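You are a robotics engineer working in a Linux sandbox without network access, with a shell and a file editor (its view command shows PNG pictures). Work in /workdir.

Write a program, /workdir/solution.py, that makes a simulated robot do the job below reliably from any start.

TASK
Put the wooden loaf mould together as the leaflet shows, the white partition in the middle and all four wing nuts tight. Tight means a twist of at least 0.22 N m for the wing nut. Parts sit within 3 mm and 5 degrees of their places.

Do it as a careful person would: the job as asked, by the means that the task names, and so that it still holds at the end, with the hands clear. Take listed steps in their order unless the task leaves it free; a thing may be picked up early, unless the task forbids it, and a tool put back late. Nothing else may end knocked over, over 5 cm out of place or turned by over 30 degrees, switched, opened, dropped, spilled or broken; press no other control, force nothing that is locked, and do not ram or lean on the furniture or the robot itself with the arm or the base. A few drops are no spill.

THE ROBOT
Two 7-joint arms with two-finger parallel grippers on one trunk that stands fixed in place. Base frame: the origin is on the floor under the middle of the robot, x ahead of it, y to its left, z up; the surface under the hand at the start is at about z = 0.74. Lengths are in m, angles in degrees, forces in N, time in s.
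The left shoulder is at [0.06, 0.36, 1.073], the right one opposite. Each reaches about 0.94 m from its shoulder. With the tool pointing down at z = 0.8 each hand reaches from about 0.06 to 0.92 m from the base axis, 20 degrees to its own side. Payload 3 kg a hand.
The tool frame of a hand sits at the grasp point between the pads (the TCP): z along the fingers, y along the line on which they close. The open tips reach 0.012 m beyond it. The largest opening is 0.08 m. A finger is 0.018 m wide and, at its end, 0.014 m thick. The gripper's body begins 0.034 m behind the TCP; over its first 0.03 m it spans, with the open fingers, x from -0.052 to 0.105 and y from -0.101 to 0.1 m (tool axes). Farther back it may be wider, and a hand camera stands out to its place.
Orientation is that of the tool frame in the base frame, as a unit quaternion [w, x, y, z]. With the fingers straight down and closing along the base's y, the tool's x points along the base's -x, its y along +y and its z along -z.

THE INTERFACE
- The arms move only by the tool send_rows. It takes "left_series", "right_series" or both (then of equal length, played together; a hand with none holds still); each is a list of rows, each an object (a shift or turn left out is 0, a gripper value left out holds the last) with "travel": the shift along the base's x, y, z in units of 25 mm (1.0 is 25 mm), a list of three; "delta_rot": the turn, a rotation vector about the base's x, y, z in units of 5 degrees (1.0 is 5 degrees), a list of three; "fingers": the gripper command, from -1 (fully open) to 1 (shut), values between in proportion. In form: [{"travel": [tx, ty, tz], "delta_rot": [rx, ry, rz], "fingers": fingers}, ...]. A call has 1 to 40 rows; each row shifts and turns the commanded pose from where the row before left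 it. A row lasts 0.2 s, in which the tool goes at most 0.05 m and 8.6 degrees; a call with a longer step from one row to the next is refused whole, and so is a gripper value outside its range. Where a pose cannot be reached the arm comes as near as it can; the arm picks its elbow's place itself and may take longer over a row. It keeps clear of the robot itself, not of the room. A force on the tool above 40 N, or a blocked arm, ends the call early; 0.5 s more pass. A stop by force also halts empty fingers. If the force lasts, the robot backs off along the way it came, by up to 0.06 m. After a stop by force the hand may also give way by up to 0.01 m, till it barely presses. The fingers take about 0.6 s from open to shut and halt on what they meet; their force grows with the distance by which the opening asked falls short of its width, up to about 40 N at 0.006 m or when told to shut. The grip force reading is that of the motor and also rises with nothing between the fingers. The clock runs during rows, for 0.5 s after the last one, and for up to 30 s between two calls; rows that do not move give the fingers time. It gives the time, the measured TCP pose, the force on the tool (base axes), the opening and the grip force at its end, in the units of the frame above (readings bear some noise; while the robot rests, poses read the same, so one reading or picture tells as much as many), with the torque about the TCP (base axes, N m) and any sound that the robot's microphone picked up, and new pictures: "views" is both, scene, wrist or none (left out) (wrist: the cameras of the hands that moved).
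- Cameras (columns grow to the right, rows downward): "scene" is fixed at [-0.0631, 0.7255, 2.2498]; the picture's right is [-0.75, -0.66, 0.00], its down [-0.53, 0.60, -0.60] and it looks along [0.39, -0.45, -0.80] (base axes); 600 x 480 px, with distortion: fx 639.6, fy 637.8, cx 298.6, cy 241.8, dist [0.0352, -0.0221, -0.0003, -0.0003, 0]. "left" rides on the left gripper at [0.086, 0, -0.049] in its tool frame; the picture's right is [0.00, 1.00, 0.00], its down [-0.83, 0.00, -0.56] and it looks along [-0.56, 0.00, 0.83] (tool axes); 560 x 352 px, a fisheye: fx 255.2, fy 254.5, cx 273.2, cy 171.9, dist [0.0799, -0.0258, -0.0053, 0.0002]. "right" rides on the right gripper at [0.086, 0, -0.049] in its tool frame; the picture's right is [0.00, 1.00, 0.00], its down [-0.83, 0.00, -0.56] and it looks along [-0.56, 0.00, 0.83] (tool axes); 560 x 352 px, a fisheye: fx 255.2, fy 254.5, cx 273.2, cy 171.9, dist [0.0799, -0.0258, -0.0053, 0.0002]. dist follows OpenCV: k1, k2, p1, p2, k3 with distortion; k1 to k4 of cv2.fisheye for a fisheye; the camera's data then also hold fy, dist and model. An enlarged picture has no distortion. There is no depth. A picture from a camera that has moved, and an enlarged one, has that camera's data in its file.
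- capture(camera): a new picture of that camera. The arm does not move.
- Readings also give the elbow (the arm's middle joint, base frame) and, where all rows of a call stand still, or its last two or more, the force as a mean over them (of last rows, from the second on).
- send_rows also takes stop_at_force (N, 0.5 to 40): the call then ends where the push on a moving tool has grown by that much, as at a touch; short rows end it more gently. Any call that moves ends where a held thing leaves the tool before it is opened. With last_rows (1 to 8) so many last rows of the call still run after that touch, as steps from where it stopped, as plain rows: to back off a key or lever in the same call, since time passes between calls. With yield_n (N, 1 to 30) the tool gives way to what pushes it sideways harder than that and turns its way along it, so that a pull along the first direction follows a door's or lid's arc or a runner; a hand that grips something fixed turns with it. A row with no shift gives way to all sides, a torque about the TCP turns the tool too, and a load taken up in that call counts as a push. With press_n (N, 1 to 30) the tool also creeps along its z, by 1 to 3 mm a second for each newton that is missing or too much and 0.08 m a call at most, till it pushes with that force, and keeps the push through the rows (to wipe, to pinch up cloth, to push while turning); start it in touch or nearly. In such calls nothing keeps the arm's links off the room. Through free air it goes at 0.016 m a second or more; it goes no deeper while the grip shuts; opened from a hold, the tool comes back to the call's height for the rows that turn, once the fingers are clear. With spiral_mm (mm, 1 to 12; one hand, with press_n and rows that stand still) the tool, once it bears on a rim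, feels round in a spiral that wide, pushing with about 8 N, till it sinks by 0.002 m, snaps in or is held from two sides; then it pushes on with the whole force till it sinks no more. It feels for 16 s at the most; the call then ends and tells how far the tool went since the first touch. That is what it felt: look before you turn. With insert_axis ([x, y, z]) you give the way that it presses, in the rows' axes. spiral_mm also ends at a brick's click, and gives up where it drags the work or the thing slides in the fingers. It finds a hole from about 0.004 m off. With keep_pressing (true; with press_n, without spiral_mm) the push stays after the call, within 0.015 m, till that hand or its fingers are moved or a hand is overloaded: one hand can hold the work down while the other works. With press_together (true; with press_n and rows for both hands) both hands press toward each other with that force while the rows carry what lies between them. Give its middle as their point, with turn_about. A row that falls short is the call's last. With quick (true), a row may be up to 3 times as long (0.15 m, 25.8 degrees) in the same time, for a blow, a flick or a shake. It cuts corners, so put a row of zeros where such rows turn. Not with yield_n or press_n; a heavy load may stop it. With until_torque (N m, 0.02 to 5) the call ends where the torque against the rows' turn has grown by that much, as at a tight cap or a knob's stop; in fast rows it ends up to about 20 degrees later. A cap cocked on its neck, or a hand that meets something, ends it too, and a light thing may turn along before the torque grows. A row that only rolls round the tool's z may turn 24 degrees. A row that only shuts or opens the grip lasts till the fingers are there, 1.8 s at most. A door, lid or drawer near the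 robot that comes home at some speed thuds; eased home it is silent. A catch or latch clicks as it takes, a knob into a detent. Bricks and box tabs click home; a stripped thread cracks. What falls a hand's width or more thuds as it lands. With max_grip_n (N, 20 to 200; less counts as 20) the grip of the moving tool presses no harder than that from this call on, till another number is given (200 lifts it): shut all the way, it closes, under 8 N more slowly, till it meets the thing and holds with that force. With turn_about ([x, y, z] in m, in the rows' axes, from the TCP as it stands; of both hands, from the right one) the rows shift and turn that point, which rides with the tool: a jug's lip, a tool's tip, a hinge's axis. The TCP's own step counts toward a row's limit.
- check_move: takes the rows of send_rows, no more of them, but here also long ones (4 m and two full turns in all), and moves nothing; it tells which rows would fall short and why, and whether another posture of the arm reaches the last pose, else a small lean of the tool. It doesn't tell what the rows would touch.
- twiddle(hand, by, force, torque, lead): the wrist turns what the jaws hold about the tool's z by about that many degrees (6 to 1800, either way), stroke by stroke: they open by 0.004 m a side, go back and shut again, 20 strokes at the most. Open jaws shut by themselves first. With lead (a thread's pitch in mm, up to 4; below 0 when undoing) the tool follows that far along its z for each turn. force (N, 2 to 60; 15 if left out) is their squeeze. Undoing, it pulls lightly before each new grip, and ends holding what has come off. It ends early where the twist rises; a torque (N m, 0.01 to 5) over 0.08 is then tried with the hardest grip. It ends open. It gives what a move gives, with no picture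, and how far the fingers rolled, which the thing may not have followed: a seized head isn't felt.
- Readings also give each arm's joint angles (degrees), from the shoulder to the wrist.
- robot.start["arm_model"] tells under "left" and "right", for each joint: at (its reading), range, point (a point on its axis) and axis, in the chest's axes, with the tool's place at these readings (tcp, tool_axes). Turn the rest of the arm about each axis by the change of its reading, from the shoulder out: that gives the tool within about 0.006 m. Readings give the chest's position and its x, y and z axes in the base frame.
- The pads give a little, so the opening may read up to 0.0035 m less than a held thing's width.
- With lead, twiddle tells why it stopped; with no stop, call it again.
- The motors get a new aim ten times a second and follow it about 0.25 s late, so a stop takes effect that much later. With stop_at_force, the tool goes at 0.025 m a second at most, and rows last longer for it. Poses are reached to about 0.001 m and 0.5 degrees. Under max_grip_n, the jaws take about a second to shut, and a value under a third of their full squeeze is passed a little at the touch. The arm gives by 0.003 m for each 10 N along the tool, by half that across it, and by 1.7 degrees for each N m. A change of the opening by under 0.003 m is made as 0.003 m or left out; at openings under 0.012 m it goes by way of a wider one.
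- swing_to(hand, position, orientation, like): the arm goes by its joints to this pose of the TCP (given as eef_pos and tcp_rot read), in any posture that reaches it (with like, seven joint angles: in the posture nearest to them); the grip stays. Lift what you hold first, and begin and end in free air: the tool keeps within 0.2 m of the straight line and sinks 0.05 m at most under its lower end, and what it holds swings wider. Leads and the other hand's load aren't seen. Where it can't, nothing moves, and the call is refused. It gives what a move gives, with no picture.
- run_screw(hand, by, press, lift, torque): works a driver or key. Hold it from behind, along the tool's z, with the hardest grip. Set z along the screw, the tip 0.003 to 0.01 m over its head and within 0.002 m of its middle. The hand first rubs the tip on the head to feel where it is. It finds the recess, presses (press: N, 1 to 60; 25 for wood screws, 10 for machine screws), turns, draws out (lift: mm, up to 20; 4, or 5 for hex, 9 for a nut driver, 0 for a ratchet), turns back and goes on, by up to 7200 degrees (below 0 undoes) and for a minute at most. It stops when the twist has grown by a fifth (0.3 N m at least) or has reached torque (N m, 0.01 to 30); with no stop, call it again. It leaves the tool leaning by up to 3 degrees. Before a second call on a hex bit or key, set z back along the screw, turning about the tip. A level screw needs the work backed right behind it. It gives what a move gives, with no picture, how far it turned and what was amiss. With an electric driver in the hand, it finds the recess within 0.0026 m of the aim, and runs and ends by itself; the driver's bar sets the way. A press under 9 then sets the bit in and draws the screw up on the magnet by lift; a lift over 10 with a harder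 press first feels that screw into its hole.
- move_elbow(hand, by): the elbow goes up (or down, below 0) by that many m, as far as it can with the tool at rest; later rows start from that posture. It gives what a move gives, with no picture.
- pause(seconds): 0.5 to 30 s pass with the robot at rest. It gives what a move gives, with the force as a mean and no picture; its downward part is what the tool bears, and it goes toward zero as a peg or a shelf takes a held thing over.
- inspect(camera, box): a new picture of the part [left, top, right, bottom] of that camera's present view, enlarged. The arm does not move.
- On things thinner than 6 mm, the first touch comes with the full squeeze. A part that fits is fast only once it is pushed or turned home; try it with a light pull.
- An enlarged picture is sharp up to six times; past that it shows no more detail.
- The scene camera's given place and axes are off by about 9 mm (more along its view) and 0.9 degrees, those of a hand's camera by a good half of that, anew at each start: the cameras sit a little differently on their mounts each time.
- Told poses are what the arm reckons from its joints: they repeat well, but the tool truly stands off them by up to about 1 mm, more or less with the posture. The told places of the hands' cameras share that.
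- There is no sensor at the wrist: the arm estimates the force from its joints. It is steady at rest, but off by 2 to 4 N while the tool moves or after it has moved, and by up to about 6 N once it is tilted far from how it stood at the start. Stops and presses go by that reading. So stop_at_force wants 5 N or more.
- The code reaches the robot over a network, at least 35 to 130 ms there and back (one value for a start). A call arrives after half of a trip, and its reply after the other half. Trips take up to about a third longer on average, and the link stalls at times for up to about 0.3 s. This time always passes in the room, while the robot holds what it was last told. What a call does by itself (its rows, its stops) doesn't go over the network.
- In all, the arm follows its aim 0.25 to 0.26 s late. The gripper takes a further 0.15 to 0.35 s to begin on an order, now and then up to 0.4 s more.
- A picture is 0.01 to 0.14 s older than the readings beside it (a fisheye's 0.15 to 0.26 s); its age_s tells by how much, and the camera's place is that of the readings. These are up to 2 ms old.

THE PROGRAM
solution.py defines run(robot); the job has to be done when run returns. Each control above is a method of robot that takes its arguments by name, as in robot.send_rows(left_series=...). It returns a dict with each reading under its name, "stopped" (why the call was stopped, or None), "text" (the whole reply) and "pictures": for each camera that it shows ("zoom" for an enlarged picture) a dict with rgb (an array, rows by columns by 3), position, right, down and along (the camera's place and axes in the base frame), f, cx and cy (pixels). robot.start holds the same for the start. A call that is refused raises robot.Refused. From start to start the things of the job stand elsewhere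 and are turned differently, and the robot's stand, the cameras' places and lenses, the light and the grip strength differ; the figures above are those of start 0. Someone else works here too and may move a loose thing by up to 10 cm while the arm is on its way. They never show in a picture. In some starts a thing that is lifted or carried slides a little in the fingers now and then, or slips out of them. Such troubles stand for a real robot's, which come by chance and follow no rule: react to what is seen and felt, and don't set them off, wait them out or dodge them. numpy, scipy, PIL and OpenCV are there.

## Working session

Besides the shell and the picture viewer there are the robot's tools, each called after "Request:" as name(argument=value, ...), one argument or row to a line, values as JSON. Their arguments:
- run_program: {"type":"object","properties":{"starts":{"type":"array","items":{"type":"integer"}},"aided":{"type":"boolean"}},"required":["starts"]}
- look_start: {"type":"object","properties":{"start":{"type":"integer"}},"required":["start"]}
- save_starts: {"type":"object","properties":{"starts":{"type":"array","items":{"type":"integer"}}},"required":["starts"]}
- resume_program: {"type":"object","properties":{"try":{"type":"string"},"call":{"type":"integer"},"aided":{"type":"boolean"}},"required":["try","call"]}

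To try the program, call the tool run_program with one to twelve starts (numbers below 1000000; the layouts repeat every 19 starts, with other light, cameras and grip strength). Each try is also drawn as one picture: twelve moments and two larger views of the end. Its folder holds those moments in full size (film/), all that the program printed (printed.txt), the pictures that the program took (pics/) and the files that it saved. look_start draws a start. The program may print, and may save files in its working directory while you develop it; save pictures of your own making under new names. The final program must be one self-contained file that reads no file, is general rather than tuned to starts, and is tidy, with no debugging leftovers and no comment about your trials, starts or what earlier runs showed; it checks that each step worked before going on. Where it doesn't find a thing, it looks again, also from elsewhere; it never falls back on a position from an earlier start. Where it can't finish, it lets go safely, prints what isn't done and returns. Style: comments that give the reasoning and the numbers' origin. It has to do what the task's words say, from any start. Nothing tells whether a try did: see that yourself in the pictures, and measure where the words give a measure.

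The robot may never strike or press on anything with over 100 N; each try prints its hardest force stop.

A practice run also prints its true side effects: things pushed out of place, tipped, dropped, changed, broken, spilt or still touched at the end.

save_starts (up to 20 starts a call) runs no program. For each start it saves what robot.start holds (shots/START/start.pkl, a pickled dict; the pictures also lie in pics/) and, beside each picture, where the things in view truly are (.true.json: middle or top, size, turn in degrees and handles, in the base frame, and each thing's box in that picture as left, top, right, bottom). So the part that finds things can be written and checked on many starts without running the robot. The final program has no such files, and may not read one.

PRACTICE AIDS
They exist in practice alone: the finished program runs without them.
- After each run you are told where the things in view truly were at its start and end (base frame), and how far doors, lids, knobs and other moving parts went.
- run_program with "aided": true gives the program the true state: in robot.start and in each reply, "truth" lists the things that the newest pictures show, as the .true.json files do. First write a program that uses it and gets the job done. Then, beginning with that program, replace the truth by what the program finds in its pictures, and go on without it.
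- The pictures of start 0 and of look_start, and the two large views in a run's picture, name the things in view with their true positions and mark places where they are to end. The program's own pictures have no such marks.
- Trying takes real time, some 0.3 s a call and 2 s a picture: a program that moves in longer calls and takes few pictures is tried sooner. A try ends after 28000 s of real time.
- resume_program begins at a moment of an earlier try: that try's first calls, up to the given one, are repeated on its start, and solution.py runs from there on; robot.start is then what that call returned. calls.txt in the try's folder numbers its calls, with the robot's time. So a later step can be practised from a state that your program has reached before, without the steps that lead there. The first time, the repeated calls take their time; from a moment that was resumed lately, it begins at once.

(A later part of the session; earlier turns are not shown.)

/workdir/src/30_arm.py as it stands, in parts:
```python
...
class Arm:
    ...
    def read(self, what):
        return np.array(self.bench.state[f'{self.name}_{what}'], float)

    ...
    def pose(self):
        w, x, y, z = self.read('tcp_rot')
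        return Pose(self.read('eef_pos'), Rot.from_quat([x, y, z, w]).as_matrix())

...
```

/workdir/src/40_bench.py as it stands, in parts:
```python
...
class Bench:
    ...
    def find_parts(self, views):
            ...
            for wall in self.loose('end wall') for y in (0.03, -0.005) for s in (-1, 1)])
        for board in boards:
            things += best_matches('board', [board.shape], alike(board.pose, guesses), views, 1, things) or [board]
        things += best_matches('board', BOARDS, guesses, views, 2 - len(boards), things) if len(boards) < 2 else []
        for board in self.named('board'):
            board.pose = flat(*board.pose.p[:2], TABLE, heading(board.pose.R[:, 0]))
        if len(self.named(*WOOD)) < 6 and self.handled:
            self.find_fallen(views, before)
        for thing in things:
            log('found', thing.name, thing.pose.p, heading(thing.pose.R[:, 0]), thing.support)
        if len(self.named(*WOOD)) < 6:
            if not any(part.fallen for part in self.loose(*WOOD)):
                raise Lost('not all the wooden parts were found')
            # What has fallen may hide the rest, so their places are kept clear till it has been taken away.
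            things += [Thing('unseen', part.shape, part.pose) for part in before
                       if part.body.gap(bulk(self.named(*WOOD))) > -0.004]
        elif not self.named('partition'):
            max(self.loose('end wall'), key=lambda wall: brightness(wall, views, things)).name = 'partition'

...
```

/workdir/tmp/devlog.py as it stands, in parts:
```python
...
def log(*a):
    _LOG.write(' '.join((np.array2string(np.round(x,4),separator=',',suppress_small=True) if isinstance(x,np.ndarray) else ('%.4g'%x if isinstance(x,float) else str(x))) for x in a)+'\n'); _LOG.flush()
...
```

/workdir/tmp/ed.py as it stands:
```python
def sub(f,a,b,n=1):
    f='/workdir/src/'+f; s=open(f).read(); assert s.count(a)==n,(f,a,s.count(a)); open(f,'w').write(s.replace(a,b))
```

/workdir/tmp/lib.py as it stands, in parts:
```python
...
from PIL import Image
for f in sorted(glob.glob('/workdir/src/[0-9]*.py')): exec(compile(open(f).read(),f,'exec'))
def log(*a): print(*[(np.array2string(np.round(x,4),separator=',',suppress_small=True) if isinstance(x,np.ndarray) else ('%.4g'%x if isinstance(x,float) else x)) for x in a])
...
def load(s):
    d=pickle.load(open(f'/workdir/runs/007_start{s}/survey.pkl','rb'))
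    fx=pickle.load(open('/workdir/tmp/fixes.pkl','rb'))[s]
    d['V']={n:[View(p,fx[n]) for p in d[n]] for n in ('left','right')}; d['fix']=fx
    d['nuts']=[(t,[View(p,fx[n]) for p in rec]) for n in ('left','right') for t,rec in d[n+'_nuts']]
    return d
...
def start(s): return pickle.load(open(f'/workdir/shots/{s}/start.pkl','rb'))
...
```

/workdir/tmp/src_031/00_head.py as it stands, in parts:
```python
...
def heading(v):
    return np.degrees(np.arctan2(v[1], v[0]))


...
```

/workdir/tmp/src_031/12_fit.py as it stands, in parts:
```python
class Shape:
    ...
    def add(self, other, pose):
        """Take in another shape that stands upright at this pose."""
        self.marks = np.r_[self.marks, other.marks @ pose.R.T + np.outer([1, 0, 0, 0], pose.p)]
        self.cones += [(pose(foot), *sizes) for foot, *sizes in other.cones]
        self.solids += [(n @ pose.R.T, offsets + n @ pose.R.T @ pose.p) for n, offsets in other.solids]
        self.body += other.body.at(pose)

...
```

```bash
cd /workdir; cat src/10_cam.py src/15_cal.py src/16_nutfind.py src/17_find.py; sed -n 260,276p src/60_nuts.py
```

```text
MOUNT = turn(Y, -CAMERA_LEAN) @ np.array([Y, -X, Z]).T  # the camera's axes in the tool frame


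class View:
    """One picture with its camera's pose, corrected by the mount's measured error."""
    def __init__(self, pic, fix=np.zeros(6), tcp=None, opening=None):
        self.pic, self.opening, self.tool = pic, opening, None
        self.rgb = np.ascontiguousarray(pic['rgb'])
        self.h, self.w = self.rgb.shape[:2]
        self.f = np.array([pic['f'], pic.get('fy', pic['f'])], float)
        self.c = np.array([pic['cx'], pic['cy']]) - 0.5  # told from the picture's corner, not its first pixel
        self.model = pic.get('model')
        self.k = np.array(pic.get('dist', np.zeros(5)), float)
        u, _, vt = np.linalg.svd(np.array([pic['right'], pic['down'], pic['along']], float).T)
        self.told = np.array(pic['position'], float), u @ vt
        if tcp is not None:
            # The told place and the told TCP differ by up to 1 mm; moves go by the TCP, so it rules.
            self.tool = Pose(tcp, u @ vt @ MOUNT.T)
            self.told = self.tool(CAMERA), u @ vt
        self.blurred = {}
        self.correct(fix)

    def correct(self, fix):
        p, R = self.told
        self.p, self.R = p + R @ fix[:3], R @ Rot.from_rotvec(fix[3:]).as_matrix()
        return self

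    def pixel(self, v):
        """Pixels of points given in the camera's own axes."""
        x, y, z = v[..., 0], v[..., 1], v[..., 2]
        k = self.k
        if self.model == 'fisheye':
            r = np.hypot(x, y) + 1e-12
            t = np.arctan2(r, z)
            t2 = np.minimum(t, 1.3) ** 2
            s = t * (1 + t2 * (k[0] + t2 * (k[1] + t2 * (k[2] + t2 * k[3])))) / r
        else:
            s = 1 / np.maximum(z, 1e-4)
            if self.model == 'radial':
                r2 = np.minimum((x * x + y * y) * s * s, 1.0)
                s = s * (1 + r2 * (k[0] + r2 * k[1]))
        return np.stack([x * s * self.f[0] + self.c[0], y * s * self.f[1] + self.c[1]], -1)

    def project(self, X):
        return self.pixel((np.asarray(X) - self.p) @ self.R)

    def bearing(self, uv):
        """Unit rays of pixels in the camera's own axes."""
        m = (np.asarray(uv, float) - self.c) / self.f
        r = np.linalg.norm(m, axis=-1, keepdims=True) + 1e-12
        k = self.k
        if self.model == 'fisheye':
            t = r.copy()
            for _ in range(8):
                t2 = np.minimum(t, 1.3) ** 2
                t = r / (1 + t2 * (k[0] + t2 * (k[1] + t2 * (k[2] + t2 * k[3]))))
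        else:
            t = r.copy()
            if self.model == 'radial':
                for _ in range(5):
                    t = r / (1 + t * t * (k[0] + t * t * k[1]))
            t = np.arctan(t)
        return np.concatenate([m / r * np.sin(t), np.cos(t)], -1)

    def ray(self, uv):
        return self.bearing(uv) @ self.R.T

    def on_plane(self, uv, z):
        d = self.ray(uv)
        return self.p + d * ((z - self.p[2]) / d[..., 2:])

    def inside(self, points):
        """Which points lie in the picture, within the lens circle and short of the hand's body."""
        v = (points - self.p) @ self.R
        uv = self.pixel(v)
        ok = (uv > 3).all(-1) & (uv < [self.w - 4, self.h - 4]).all(-1)
        return ok & (unit(v)[..., 2] > 0.47) & (v[..., 1] < 0.72 * v[..., 2])

    def tones(self, blur):
        """Log colours, in which an edge is as strong in shade as in light; blur in px."""
        blur = 0.8 * 2 ** int(np.clip(np.round(np.log2(blur / 0.8)), 0, 3))
        if blur not in self.blurred:
            self.blurred[blur] = cv2.GaussianBlur(np.log(self.rgb + np.float32(20)), (0, 0), blur)
        return self.blurred[blur], blur


def sample(image, uv):
    """An image's values at these pixels, of any array shape."""
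    grid = uv.reshape(-1, uv.shape[-2], 2).astype(np.float32)
    values = cv2.remap(image, grid, None, cv2.INTER_LINEAR, borderMode=cv2.BORDER_REPLICATE)
    return values.reshape(uv.shape[:-1] + image.shape[2:])


def feature_pairs(views):
    """Features matched between views: both views' numbers and both rays."""
    sift = cv2.SIFT_create(contrastThreshold=0.015, enable_precise_upscale=True)
    found = []
    for view in views:
        keys, looks = sift.detectAndCompute(cv2.cvtColor(view.rgb, cv2.COLOR_RGB2GRAY), None)
        found.append((view.bearing(np.array([k.pt for k in keys])), looks))
    pairs = []
    for i, (rays_i, looks_i) in enumerate(found):
        for j, (rays_j, looks_j) in enumerate(found[:i]):
            for best, second in cv2.BFMatcher().knnMatch(looks_i, looks_j, k=2):
                a, b = rays_i[best.queryIdx], rays_j[best.trainIdx]
                if best.distance < 0.78 * second.distance and a @ b < 0.9999:  # else it rides with the hand
                    pairs.append([i, j, *a, *b])
    pairs = np.array(pairs)
    return pairs[:, 0].astype(int), pairs[:, 1].astype(int), pairs[:, 2:5], pairs[:, 5:8]


def cross_rays(views, pairs):
    """For each pair of rays: the angle by which they miss, their meeting point and its least range."""
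    i, j, a, b = pairs
    places, axes = np.array([v.p for v in views]), np.array([v.R for v in views])
    a, b = np.einsum('nij,nj->ni', axes[i], a), np.einsum('nij,nj->ni', axes[j], b)
    base, normal = places[j] - places[i], np.cross(a, b)
    square = (normal ** 2).sum(1) + 1e-12
    range_a, range_b = [(np.cross(base, ray) * normal).sum(1) / square for ray in (b, a)]
    miss = (base * normal).sum(1) / np.sqrt(square) / np.hypot(range_a, range_b)
    return miss, places[i] + a * range_a[:, None], np.minimum(range_a, range_b)


def pad_shape(opening):
    """Where each black pad borders on its white finger, and its far edge; in the tool frame."""
    shape = Shape(0.001)
    for s in (-1, 1):
        for a, b in (((9.0, 9.43, 8.5), (9.0, 9.43, -6.33)), ((9.0, 8.03, -6.33), (-7.68, 8.03, -6.33)),
                     ((-7.68, 2, -6.33), (-7.68, 7, -6.33))):
            shape.edge(*((np.array(end) / 1000 + opening / 2 * Y) * [1, s, 1] for end in (a, b)), X)
    return shape


def pad_shift(pads, views):
    """The shift (tool axes, within 6 mm) at which the pads' edges part black from white best."""
    points, tangents = pads.marks[:, 0], pads.marks[:, 1]
    outward = np.where(np.abs(tangents[:, 1:2]) > 0.9, -X, np.sign(points[:, 1:2]) * Y) * 0.0006
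    shifts = np.mgrid[-6:6.1:0.6, -6:6.1:0.6, -6:6.1:0.6].reshape(3, -1).T / 1000
    contrast = 0
    for view in views:
        seen = view.inside(view.tool(points))
        white, black = (sample(view.tones(1.6)[0][..., 1], view.project(view.tool(
            (points + s * outward)[seen] + shifts[:, None]))) for s in (1, -1))
        contrast = contrast + np.minimum(white - black, 0.6).sum(1)
    return shifts[contrast.argmax()]


def calibrate(views, pad_views):
    """The mount's error (shift, turn; camera axes), and the points that the views have in common.

    Matched rays have to meet, which tells the turn well; the pads, 0.1 m off, then tell the shift.
    """
    pairs = feature_pairs(views)
    miss, points, near = cross_rays([v.correct(np.zeros(6)) for v in views], pairs)
    keep = (np.abs(miss) < 0.06) & (near > 0.12) & (near < 0.9) & (points[:, 2] < 1.03)
    pairs = [part[keep] for part in pairs]
    tool, pads, sightings = pad_views[0].tool, pad_shape(pad_views[0].opening), []

    def misses(fix):
        for view in views + pad_views:
            view.correct(fix)
        return np.r_[cross_rays(views, pairs)[0], 8 * edge_misses(sightings, tool) if sightings else []]

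    fix = np.zeros(6)
    for scale, reach in ((0.015, 0), (0.004, 0), (0.001, 0), (0.003, 0.001), (0.001, 0.0004)):
        if reach and not sightings:
            fix[:3] -= MOUNT.T @ pad_shift(pads, pad_views)
            misses(fix)
        if reach:
            sightings = edge_sightings(pads, tool, pad_views, reach, fingers=False)
        fix = least_squares(misses, fix, loss='cauchy', f_scale=scale, x_scale=[1e-3] * 3 + [3e-3] * 3).x
        misses(fix)
    miss, points, _ = cross_rays(views, pairs)
    if (np.abs(miss) < 0.002).sum() < 60 or not sightings or np.median(np.abs(edge_misses(sightings, tool))) > 0.0002:
        raise Trouble('the hand camera could not be calibrated')
    return fix, points[np.abs(miss) < 0.002]


def edge_layers(view, plane, half, cell, near=None, fine=3):
    """Edges of the picture laid onto a plane (x, y within half of its origin), in 12 layers by direction.

    Each cell tells the strongest such edge within about one cell of it, from 0 to 1.
    """
    xs, ys = ((np.arange((2 * n + 1) * fine) - (2 * n + 1) * fine // 2) * cell / fine for n in half)
    points = plane(np.stack([*np.meshgrid(xs, ys), np.zeros((len(ys), len(xs)))], -1))
    coarse = cell / fine * view.f[0] / (near or np.linalg.norm(plane.p - view.p))  # px of the picture a step
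    tones = cv2.GaussianBlur(sample(view.tones(0.6 * coarse)[0], view.project(points)), (0, 0), 0.7)
    gx, gy = (cv2.Sobel(tones, cv2.CV_32F, *d, scale=max(1, 0.7 / coarse) / 8) for d in ((1, 0), (0, 1)))
    c, s = (gx * gx - gy * gy).sum(2), (2 * gx * gy).sum(2)
    power = np.hypot(c, s) + 1e-9
    strength = power / (power + 0.035 ** 2)
    layers = []
    for a in np.arange(12) * np.pi / 6:
        layer = strength * np.maximum((c * np.float32(np.cos(a)) + s * np.float32(np.sin(a))) / power, 0) ** 4
        layer = cv2.blur(cv2.dilate(layer, np.ones((fine, fine))), (fine, fine))
        layers.append(layer[fine // 2::fine, fine // 2::fine])
    return np.array(layers)


def layer_of(tangents):
    """The layer that holds edges with these tangents (x, y)."""
    return np.round(np.arctan2(tangents[..., 0], -tangents[..., 1]) * 12 / np.pi).astype(int) % 12


class NutLooks:
    """How a nut looks from all sides, to find its pose without a guess at how it lies."""
    def __init__(self):
        k = np.arange(400) + 0.5  # evenly over the sphere, 10 degrees apart
        z, a = 1 - k / 200, k * np.pi * (1 + 5 ** 0.5)
        self.sides = np.stack([np.sqrt(1 - z * z) * np.cos(a), np.sqrt(1 - z * z) * np.sin(a), z], 1)
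        looks = [np.array(NUT.seen_from(NUT_MIDDLE + 0.2 * side)) for side in self.sides]
        looks = np.array([look[:, np.linspace(0, look.shape[1] - 1, 56).astype(int)] for look in looks])
        self.points, self.tangents = looks[:, 0] - NUT_MIDDLE, looks[:, 1]
        # A half turn about its axis changes nothing, so half of the sides may face up.
        self.turns = np.array([turn(Z, yaw) @ facing(0 * Z, side).R.T for side in self.sides if side[1] > 0
                               for yaw in range(0, 360, 12)])

    def search(self, views, guess):
        """The best poses of a nut whose middle is within 18 mm of the guess, and 7.5 mm of its height."""
        n, m = 22, 23  # cells of 1 mm for that shift, seen aslant, and for the nut itself
        places = np.mgrid[-18:19, -18:19, -7.5:8:2.5].reshape(3, -1).T / 1000 + guess
        total = np.zeros((len(self.turns), len(places)), np.float32)
        for view in views:
            plane = facing(places.mean(0), view.p)
            layers = edge_layers(view, plane, (n + m, n + m), 0.001)
            layers = (255 * np.clip(layers - 0.5 * layers.mean(0), 0, 1)).astype(np.uint8)  # clutter counts less
            windows = np.lib.stride_tricks.sliding_window_view(layers, (2 * n + 1, 2 * n + 1), (1, 2)).copy()
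            R = plane.R.T @ self.turns
            side = (R[:, 2] @ self.sides.T).argmax(1)
            at = np.round(self.points[side] @ R.transpose(0, 2, 1) / 0.001).astype(int) + m
            layer = layer_of(self.tangents[side] @ R.transpose(0, 2, 1))
            scores = np.zeros((len(R), 2 * n + 1, 2 * n + 1), np.uint16)
            for i in range(at.shape[1]):
                scores += windows[layer[:, i], at[:, i, 1], at[:, i, 0]]
            shift = np.clip(np.round(plane.inv()(places) / 0.001).astype(int) + n, 0, 2 * n)
            total += scores[:, shift[:, 1], shift[:, 0]]
        best, where = total.max(1) / (255 * 56 * len(views)), total.argmax(1)
        found = []
        for i in np.argsort(-best)[:150]:
            R = self.turns[i]
            if all(angle(R[:, 2], p.R[:, 2]) > 18 or abs(R[:, 0] @ p.R[:, 0]) < 0.95 for p in found):
                found.append(Pose(places[where[i]] - R @ NUT_MIDDLE, R))
        return found[:6]


def fit_nut(guesses, views, slack, others=(), axes=np.eye(3)):
    """The best fit of a nut from these guesses: its pose and the share of its edges found in place.

    Its edges lie so close together that a fit may catch on the wrong ones, so the best is shaken and fitted again.
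    """
    fits = [fit(NUT, guess, views, (0.002, 0.0012, 0.0008, 0.0006), slack, others, axes)[:2] for guess in guesses]
    best = max(fits, key=lambda f: f[1])
    log('   find', sorted([round(f[1], 2) for f in fits])[-4:])
    for shake in np.random.default_rng(0).normal(size=(40, 6)) * np.r_[[0.0007] * 3, np.radians([4] * 3)]:
        middle = nudged(best[0] @ Pose(NUT_MIDDLE), shake)
        best = max(best, fit(NUT, middle @ Pose(-NUT_MIDDLE), views, (0.0012, 0.0008, 0.0006, 0.0006), slack, others, axes)[:2],
                   key=lambda f: f[1])
    return best
class EdgeMap:
    """The edges that the views agree on at one height; those of other heights smear out."""
    def __init__(self, views, height, middle, half, others=(), cell=0.003):
        n = (np.array(half) / cell).astype(int)
        self.cell, corner = cell, np.array(middle[:2]) - n * cell
        self.places = np.stack([*np.meshgrid(*(np.arange(2 * k + 1) * cell + c for k, c in zip(n, corner))),
                                np.full(2 * n[::-1] + 1, height)], -1)
        total = np.zeros((12, *self.places.shape[:2]), np.float32)
        count = np.full(self.places.shape[:2], 0.7)  # a cell that only one view sees counts for less
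        for view in views:
            depth, under = view.p[2] - height, (view.p[:2] - corner) / cell
            low, high = (np.clip(under + s * 1.4 * depth / cell, 0, 2 * n).astype(int) for s in (-1, 1))
            k = (high - low) // 2
            if k.min() < 6:
                continue
            part = np.s_[low[1]:low[1] + 2 * k[1] + 1, low[0]:low[0] + 2 * k[0] + 1]
            points = self.places[part][::3, ::3]
            steep = unit(view.p - points)[..., 2] > 0.55
            seen = in_the_open(view, points.reshape(-1, 3), others).reshape(steep.shape) & steep
            seen = cv2.resize(np.float32(seen), tuple(int(v) for v in 2 * k + 1))
            total[:, part[0], part[1]] += seen * edge_layers(view, Pose(self.places[part][k[1], k[0]]), k, cell, depth)
            count[part] += seen
        self.layers = np.float32(total / count)
        self.clear = np.clip(self.layers - 0.5 * self.layers.mean(0), 0, 1)  # clutter counts less

    def tangles(self, count):
        """Places of nut size with edges in all directions, each with its score."""
        layers = np.sort([cv2.GaussianBlur(layer, (0, 0), 0.007 / self.cell) for layer in self.layers], 0)
        score = layers[:6].mean(0)
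        return [(self.places[at], score[at]) for at in peaks(score, int(0.018 / self.cell), count)]

    def rectangles(self, half, count, foot):
        """The best poses of a thing whose top has these half sizes and whose foot is at that height."""
        marks = []
        for i, along in enumerate((X, Y)):
            for t in np.linspace(-1, 1, 2 * int(half[i] / 0.012) + 5)[1:-1]:
                marks += [(t * half[i] * along + s * half[1 - i] * (X + Y - along), along) for s in (-1, 1)]
        points, tangents = np.array(marks).transpose(1, 0, 2)
        pad, (h, w) = int(np.hypot(*half) / self.cell) + 1, self.places.shape[:2]
        layers = np.pad((255 * self.clear).astype(np.uint8), ((0, 0), (pad, pad), (pad, pad)))
        best, turned = np.zeros((h, w), np.uint16), np.zeros((h, w))
        for yaw in np.arange(0, 180, np.degrees(self.cell / half[0])):
            R, score = turn(Z, yaw), np.zeros((h, w), np.uint16)
            for (i, j, _), k in zip(np.round(points @ R.T / self.cell).astype(int) + pad, layer_of(tangents @ R.T)):
                score += layers[k, j:j + h, i:i + w]
            turned[score > best] = yaw
            best = np.maximum(best, score)
        return [flat(*self.places[at][:2], foot, turned[at]) for at in peaks(best, 5, count)]


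class NewEdges:
    """The edges round a place that nothing known accounts for: they tell where a side or wall has fallen.

    Each view's edges are laid onto the table. Those that the earlier views show there, and those of the
    known parts, are taken out.
    """
    def __init__(self, views, earlier, middle, parts):
        views = sorted(views, key=lambda view: np.linalg.norm(view.p - middle) - in_the_open(view, middle[None])[0])[:7]
        old, *maps = (EdgeMap(some, TABLE + 0.003, middle, (0.42, 0.42)) for some in [earlier] + [[v] for v in views])
        self.corner, self.cell, self.eyes = old.places[0, 0], old.cell, [view.p for view in views]
        self.edges = np.maximum(1.7 * np.array([one.clear for one in maps]) - 1.3 * maximum_filter(old.clear, (1, 3, 3)), 0)
        for edges, eye in zip(self.edges, self.eyes):
            known = np.zeros(edges.shape, bool)
            for part in parts:
                points, tangents = WHOLE.get(part.shape, part.shape).seen_from(part.pose.inv()(eye))
                sights = part.pose(points) - eye
                known[(self.layer(sights, tangents @ part.pose.R.T), *self.cells(sights, eye))] = True
            edges[maximum_filter(known, (3, 5, 5), mode='wrap')] = 0
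        self.edges = np.float32(self.edges - 0.08)  # about what grain and shadows leave

    def cells(self, sights, eye):
        """The rows and columns in which lines of sight meet the table."""
        scale, under = np.float32((self.corner[2] - eye[2]) / self.cell) / sights[..., 2], (eye - self.corner) / self.cell
        return [np.clip(sights[..., i] * scale + np.float32(under[i] + 0.5), 0, self.edges.shape[-1] - 1).astype(int)
                for i in (1, 0)]

    @staticmethod
    def layer(sights, tangents):
        return layer_of(tangents - sights * tangents[..., 2:] / sights[..., 2:])

    def scores(self, maps, outline, p, R):
        """How well a box shows at many poses, as a matched filter; it can't reach into the table."""
        points, tangents, face, other = np.float32(outline.marks).transpose(1, 0, 2)
        axes, along = np.float32(R).transpose(0, 2, 1), np.abs(tangents).argmax(1)
        points, total, count = points @ axes, 0, 0
        for edges, eye in zip(maps, self.eyes):
            sight = np.float32(p - eye)[:, None]
            local = unit(sight @ np.float32(R))[:, 0]
            weight = (np.minimum(local @ face.T, local @ other.T) < 0) * (1 - local ** 2)[:, along]
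            found = edges[(self.layer(sight, axes)[:, along], *self.cells(points + sight, eye))]
            total, count = total + (weight * found).sum(1), count + weight.sum(1)
        return total / np.sqrt(count) - 200 * np.maximum(TABLE - 0.003 - p[:, 2] + np.abs(R[:, 2]) @ outline.body.half[0], 0)

    def search(self, half, seeds):
        """The likeliest poses of the middle of a box with these half sizes.

        It is thrown at random onto all sorts of floors round the seeds, and the best throws climb on by
        random steps: first among edges that are made wider, then among the true ones.
        """
        dice, outline, n = np.random.default_rng(0), Shape(half[0] / 4, (-half, half)), 400000
        outline.box(-half, half)
        roll = np.where(dice.uniform(size=n) < 0.5, dice.choice([0, 90], n), dice.uniform(0, 180, n))
        pitch = dice.normal(size=n) * dice.choice([0.1, 1, 3], n) / half[0]
        R = Rot.from_euler('yxz', np.c_[pitch, roll, dice.uniform(0, 360, n)], degrees=True).as_matrix()
        R = np.where(dice.uniform(size=(n, 1, 1)) < 0.5, R,
                     Rot.from_euler('xyz', np.c_[roll, pitch, dice.uniform(0, 360, n)], degrees=True).as_matrix())
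        p = dice.choice(seeds, n) + dice.normal(size=(n, 3)) * dice.choice([0.03, 0.08], (n, 1))
        p[:, 2] = TABLE + np.abs(R[:, 2]) @ half + dice.uniform(size=n) * dice.choice([0.007, 0.02, 0.09, 0.09], n)
        wide = maximum_filter(self.edges, (1, 1, 5, 5))
        score = np.concatenate([self.scores(wide, outline, p[i:i + 4000], R[i:i + 4000]) for i in range(0, n, 4000)])
        for edges, count, size in ((wide, 4000, 1), (self.edges, 1500, 0.5), (self.edges, 400, 0.25)):
            p, R = (part[scattered(score, p, count)] for part in (p, R))
            score = self.scores(edges, outline, p, R)
            for _ in range(80):
                # A long box is loose along its length and about it.
                step = size * dice.normal(size=(len(p), 6)) * (dice.uniform(size=(len(p), 6)) < 0.5)
                step *= [0.2 * half[0], 0.008, 0.008, 0.25, 0.01 / half[0], 0.01 / half[0]]
                new = p + (R @ step[:, :3, None])[..., 0], R @ Rot.from_rotvec(step[:, 3:]).as_matrix()
                gain = self.scores(edges, outline, *new) - score
                p[gain > 0], R[gain > 0], score = new[0][gain > 0], new[1][gain > 0], score + np.maximum(gain, 0)
        self.dbg = score[scattered(score, p, 12)]
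        return [Pose(p[i], R[i]) for i in scattered(score, p, 12)]


def scattered(scores, places, count):
    """The numbers of the best scores, with no more than one in twenty of them from the same 25 mm cube."""
    chosen, crowd = [], Counter()
    for i in np.argsort(-scores):
        cell = tuple(places[i] // 0.025)
        crowd[cell] += 1
        if crowd[cell] <= 1 + count / 20:
            chosen.append(i)
        if len(chosen) == count:
            break
    return chosen


def peaks(image, radius, count):
    """The highest cells that top all others within the radius."""
    image = np.float32(image) + np.linspace(0, 1e-3, image.size, dtype=np.float32).reshape(image.shape)
    rows, columns = np.nonzero(image == cv2.dilate(image, np.ones((2 * radius + 1,) * 2, np.uint8)))
    order = np.argsort(-image[rows, columns])[:count]
    return list(zip(rows[order], columns[order]))


                yield pose, (max(left - 15, 0) if left < RIGHTS_ITSELF else 30 + left / 5) + 25 / inset, SPAN

        for grips in (tips, lambda: rough_grips(nut, room)):
            for pose, cost, width in sorted(grips(), key=lambda grip: grip[1]):
                q = arm.posture(pose, room)
                if q is not None and arm.chain.strain(q) < 2.8:
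                    log('   pick lean %.0f cost %.0f' % (angle(pose.R[:, 2], -Z) * np.sign(pose.R[2, 0]), cost), grips is tips, np.degrees(q).round())
                    return pose, q, width
        raise Trouble('no grip was found for a nut')

    def turn_over(self, arm, nut, taker):
        """Take a nut up and set it down again, as near upright as may be and in the taker's reach."""
        if self.pinch(arm, nut, *self.turning_grip(arm, nut)):
            if abs(arm.opening - SPAN) < 0.002:
                arm.rest()
                self.check_nut_hold(arm, arm.zoom(cube((arm.pose @ arm.hold)(NUT_MIDDLE), 0.022)))
            self.set_down(arm, taker)
```

```bash
cd /workdir; cat > tmp/final.py <<'E'
import glob,re,ast,sys,builtins,collections
DEV=re.compile(r'^\s*(log\(|st\(|keep\(|dump\(|checkpoint\(|self\.dbg )')
parts=[]
for f in sorted(glob.glob('/workdir/src/[0-9]*.py')):
    parts.append('\n'.join(l for l in open(f).read().split('\n') if not DEV.match(l)).strip('\n'))
s=re.sub(r'\n{4,}','\n\n\n','\n\n\n'.join(parts))+'\n'
out=sys.argv[1] if len(sys.argv)>1 else '/workdir/tmp/final_out.py'
open(out,'w').write(s)
tree=ast.parse(s)
for i,l in enumerate(s.split('\n'),1):
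    if len(l)>120: print('LONG',i,len(l),l.strip()[:90])
loads=collections.Counter(n.id for n in ast.walk(tree) if isinstance(n,ast.Name) and isinstance(n.ctx,ast.Load))
attrs=collections.Counter(n.attr for n in ast.walk(tree) if isinstance(n,ast.Attribute) and isinstance(n.ctx,ast.Load))
stores=set()
for n in ast.walk(tree):
    if isinstance(n,(ast.FunctionDef,ast.ClassDef)):
        stores.add(n.name)
        if not loads[n.name] and not attrs[n.name] and not n.name.startswith('__') and n.name!='run': print('UNUSED def',n.name)
    if isinstance(n,ast.Attribute) and isinstance(n.ctx,ast.Store) and not attrs[n.attr]: print('UNUSED attr',n.attr,n.lineno)
    if isinstance(n,ast.alias):
        stores.add(n.asname or n.name)
        if not loads[n.asname or n.name]: print('UNUSED import',n.name)
    if isinstance(n,ast.Name) and isinstance(n.ctx,ast.Store): stores.add(n.id)
    if isinstance(n,ast.arg): stores.add(n.arg)
    if isinstance(n,ast.ExceptHandler) and n.name: stores.add(n.name)
    if isinstance(n,ast.FunctionDef):
        ld={m.id for m in ast.walk(n) if isinstance(m,ast.Name) and isinstance(m.ctx,ast.Load)}
        for m in ast.walk(n):
            if isinstance(m,ast.Name) and isinstance(m.ctx,ast.Store) and m.id not in ld and m.id!='_': print('UNUSED var',n.name,m.id,m.lineno)
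        for a in n.args.args:
            if a.arg not in ld and a.arg!='self': print('UNUSED arg',n.name,a.arg)
for n in tree.body:
    if isinstance(n,ast.Assign):
        for m in ast.walk(n):
            if isinstance(m,ast.Name) and isinstance(m.ctx,ast.Store) and not loads[m.id]: print('UNUSED const',m.id)
print('UNDEFINED',[k for k in loads if k not in stores and not hasattr(builtins,k)])
print(len(s.split('\n')),'lines',len(s),'chars')
E
python tmp/final.py; grep -n "'radial'\|on_plane\|\.ray(" src/*.py; grep -c scene src/*.py | grep -v ':0'
```

```text
src/10_cam.py:39:            if self.model == 'radial':
src/10_cam.py:59:            if self.model == 'radial':
src/10_cam.py:68:    def on_plane(self, uv, z):
src/10_cam.py:69:        d = self.ray(uv)Traceback (most recent call last):
  File "/workdir/tmp/final.py", line 9, in <module>
    tree=ast.parse(s)
    return compile(source, filename, mode, flags,
                   _feature_version=feature_version, optimize=optimize)
  File "<unknown>", line 1441
    if len(self.named(*WOOD)) < 6:
    ^^
IndentationError: expected an indented block after 'for' statement on line 1440
```

```bash
cd /workdir; cat > tmp/edit1.py <<'E'
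exec(open('/workdir/tmp/ed.py').read())
sub('40_bench.py','''        for thing in things:
            log('found', thing.name, thing.pose.p, heading(thing.pose.R[:, 0]), thing.support)
''','''        log(*[x for t in things for x in ('\\nfound', t.name, t.pose.p, heading(t.pose.R[:, 0]), t.support)])
''')
sub('10_cam.py','''            s = 1 / np.maximum(z, 1e-4)
            if self.model == 'radial':
                r2 = np.minimum((x * x + y * y) * s * s, 1.0)
                s = s * (1 + r2 * (k[0] + r2 * k[1]))
''','''            s = 1 / np.maximum(z, 1e-4)
''')
E
python tmp/edit1.py; python tmp/final.py; python - <<'E'
import json,glob
for f in ['start0/pics/000_left.json','start0/pics/000_scene.json']+glob.glob('/workdir/runs/031_start6/pics/*zoom*.json')[:1]:
    d=json.load(open(f if f[0]=='/' else '/workdir/'+f)); print({k:d[k] for k in d if k in('model','dist','f','fy')})
E
python - <<'E'
import pickle,glob
print({(s.split('/')[-2],k,v.get('model')) for s in glob.glob('/workdir/shots/*/start.pkl') for k,v in pickle.load(open(s,'rb'))['pictures'].items() if (k=='scene')==(v.get('model')=='fisheye')})
E
```

```text
LONG 499 126 shape = Shape(0.0016, [(-0.007, -0.007, 0), (0.007, 0.007, 0.0112)], [(-0.0176, -0.0017, 0
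LONG 700 128 best = max(best, fit(NUT, middle @ Pose(-NUT_MIDDLE), views, (0.0012, 0.0008, 0.0006, 0.00
LONG 765 124 self.edges = np.maximum(1.7 * np.array([one.clear for one in maps]) - 1.3 * maximum_filter
LONG 777 122 scale, under = np.float32((self.corner[2] - eye[2]) / self.cell) / sights[..., 2], (eye - 
LONG 796 125 return total / np.sqrt(count) - 200 * np.maximum(TABLE - 0.003 - p[:, 2] + np.abs(R[:, 2])
LONG 895 121 """The pose of a side or wall in this attitude, with its middle above the origin and its l
LONG 928 136 share, level = max((tried(Pose([*level.p[:2], floor + shape.body.half[0, axis]], level.R),
LONG 1189 124 if all(self.body(pose, q=q7).gap(room) >= np.interp(t, [0, 0.2, 0.8, 1], [needs[0], 0.018,
LONG 1248 123 # There may have been no simple way, or the arm has picked its way into a stop, or turned 
LONG 1672 137 pose, support, count = fit(SIDE, pose, [close], (0.001, 0.0005, 0.0003), (0.002, 0.002, 0.
LONG 1756 121 leans = [angle(R[:, 2], -Z) for R in (grip_on(part, hold, askew).R, stance(part, hold).R @
LONG 1829 123 found = next(filter(None, (self.standing_place(arm, part, arm.hold, taker, arm.q, most) fo
LONG 1877 122 if HAND.at(pose).gap(part.body) > 0.003 and all(hand.at(pose.moved(by)).gap(room) > 0.002 
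LONG 1894 127 np.linalg.norm(part.pose(MIDDLE) - start) < 0.01 and angle(shifts[1], way) < 50 for start,
LONG 1906 122 arm.line(*map(arm.aim.moved, shifts - 0.0025 * Z), step=0.009)  # the arm gives: that pres
LONG 1914 121 ways = [(self.best_way(other, other.pose), other) for other in blocking if other.body.gap(
LONG 1989 121 spot = np.array([-np.sign(lean) * (9 - inset) / 1000, (low - tips.mean(0)) @ R[:, 1], (12.
LONG 2036 127 """How far (degrees) the hand, fingers down, can roll back and on within its last joint's 
LONG 2059 122 stands = [(stand, arm.chain.ik(q, stand)) for stand in map(pose.moved, asides) if arm.stre
LONG 2159 133 then = Pose(spot + 0.02 * Z, hand_axes(heading(-nut.R[:, 2]), -24) if tilt(nut) >= RIGHTS_
LONG 2162 123 if q is not None and next_q is not None and max(arm.chain.strain(q), taker.chain.strain(ne
LONG 2253 122 top = self.find_stud(view, np.r_[(self.base.pose @ seat).p[:2], nut.p[2] + STUD_TOP - SIDE
LONG 2274 121 """Take an upright nut by its tips, set it onto a stud and give it its first half turn, if
LONG 2377 121 nut, seat = min(zip(nuts, order), key=lambda pair: (pair[0].support < 0.14, way(*pair)[0])
LONG 2414 121 """Look the table over, and do the wooden parts in the leaflet's order or, if they are all
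UNUSED def on_plane
UNUSED var box i 280
UNUSED var in_place pose 1467
UNUSED var put_next cost 1545
UNUSED var push_home stopped 1627
UNUSED var put_wall support 1672
UNUSED var put_wall count 1672
UNUSED var turning_grip cost 2185
UNUSED var touch stopped 2214
UNUSED var find_stud count 2226
UNUSED attr pic 105
UNUSED const _
UNDEFINED []
2459 lines 128972 chars
{'f': 255.2, 'fy': 254.5, 'dist': [0.0799, -0.0258, -0.0053, 0.0002], 'model': 'fisheye'}
{'f': 639.6, 'fy': 637.8, 'dist': [0.0352, -0.0221, -0.0003, -0.0003, 0], 'model': 'radial'}
{'f': 964.6}
set()
```

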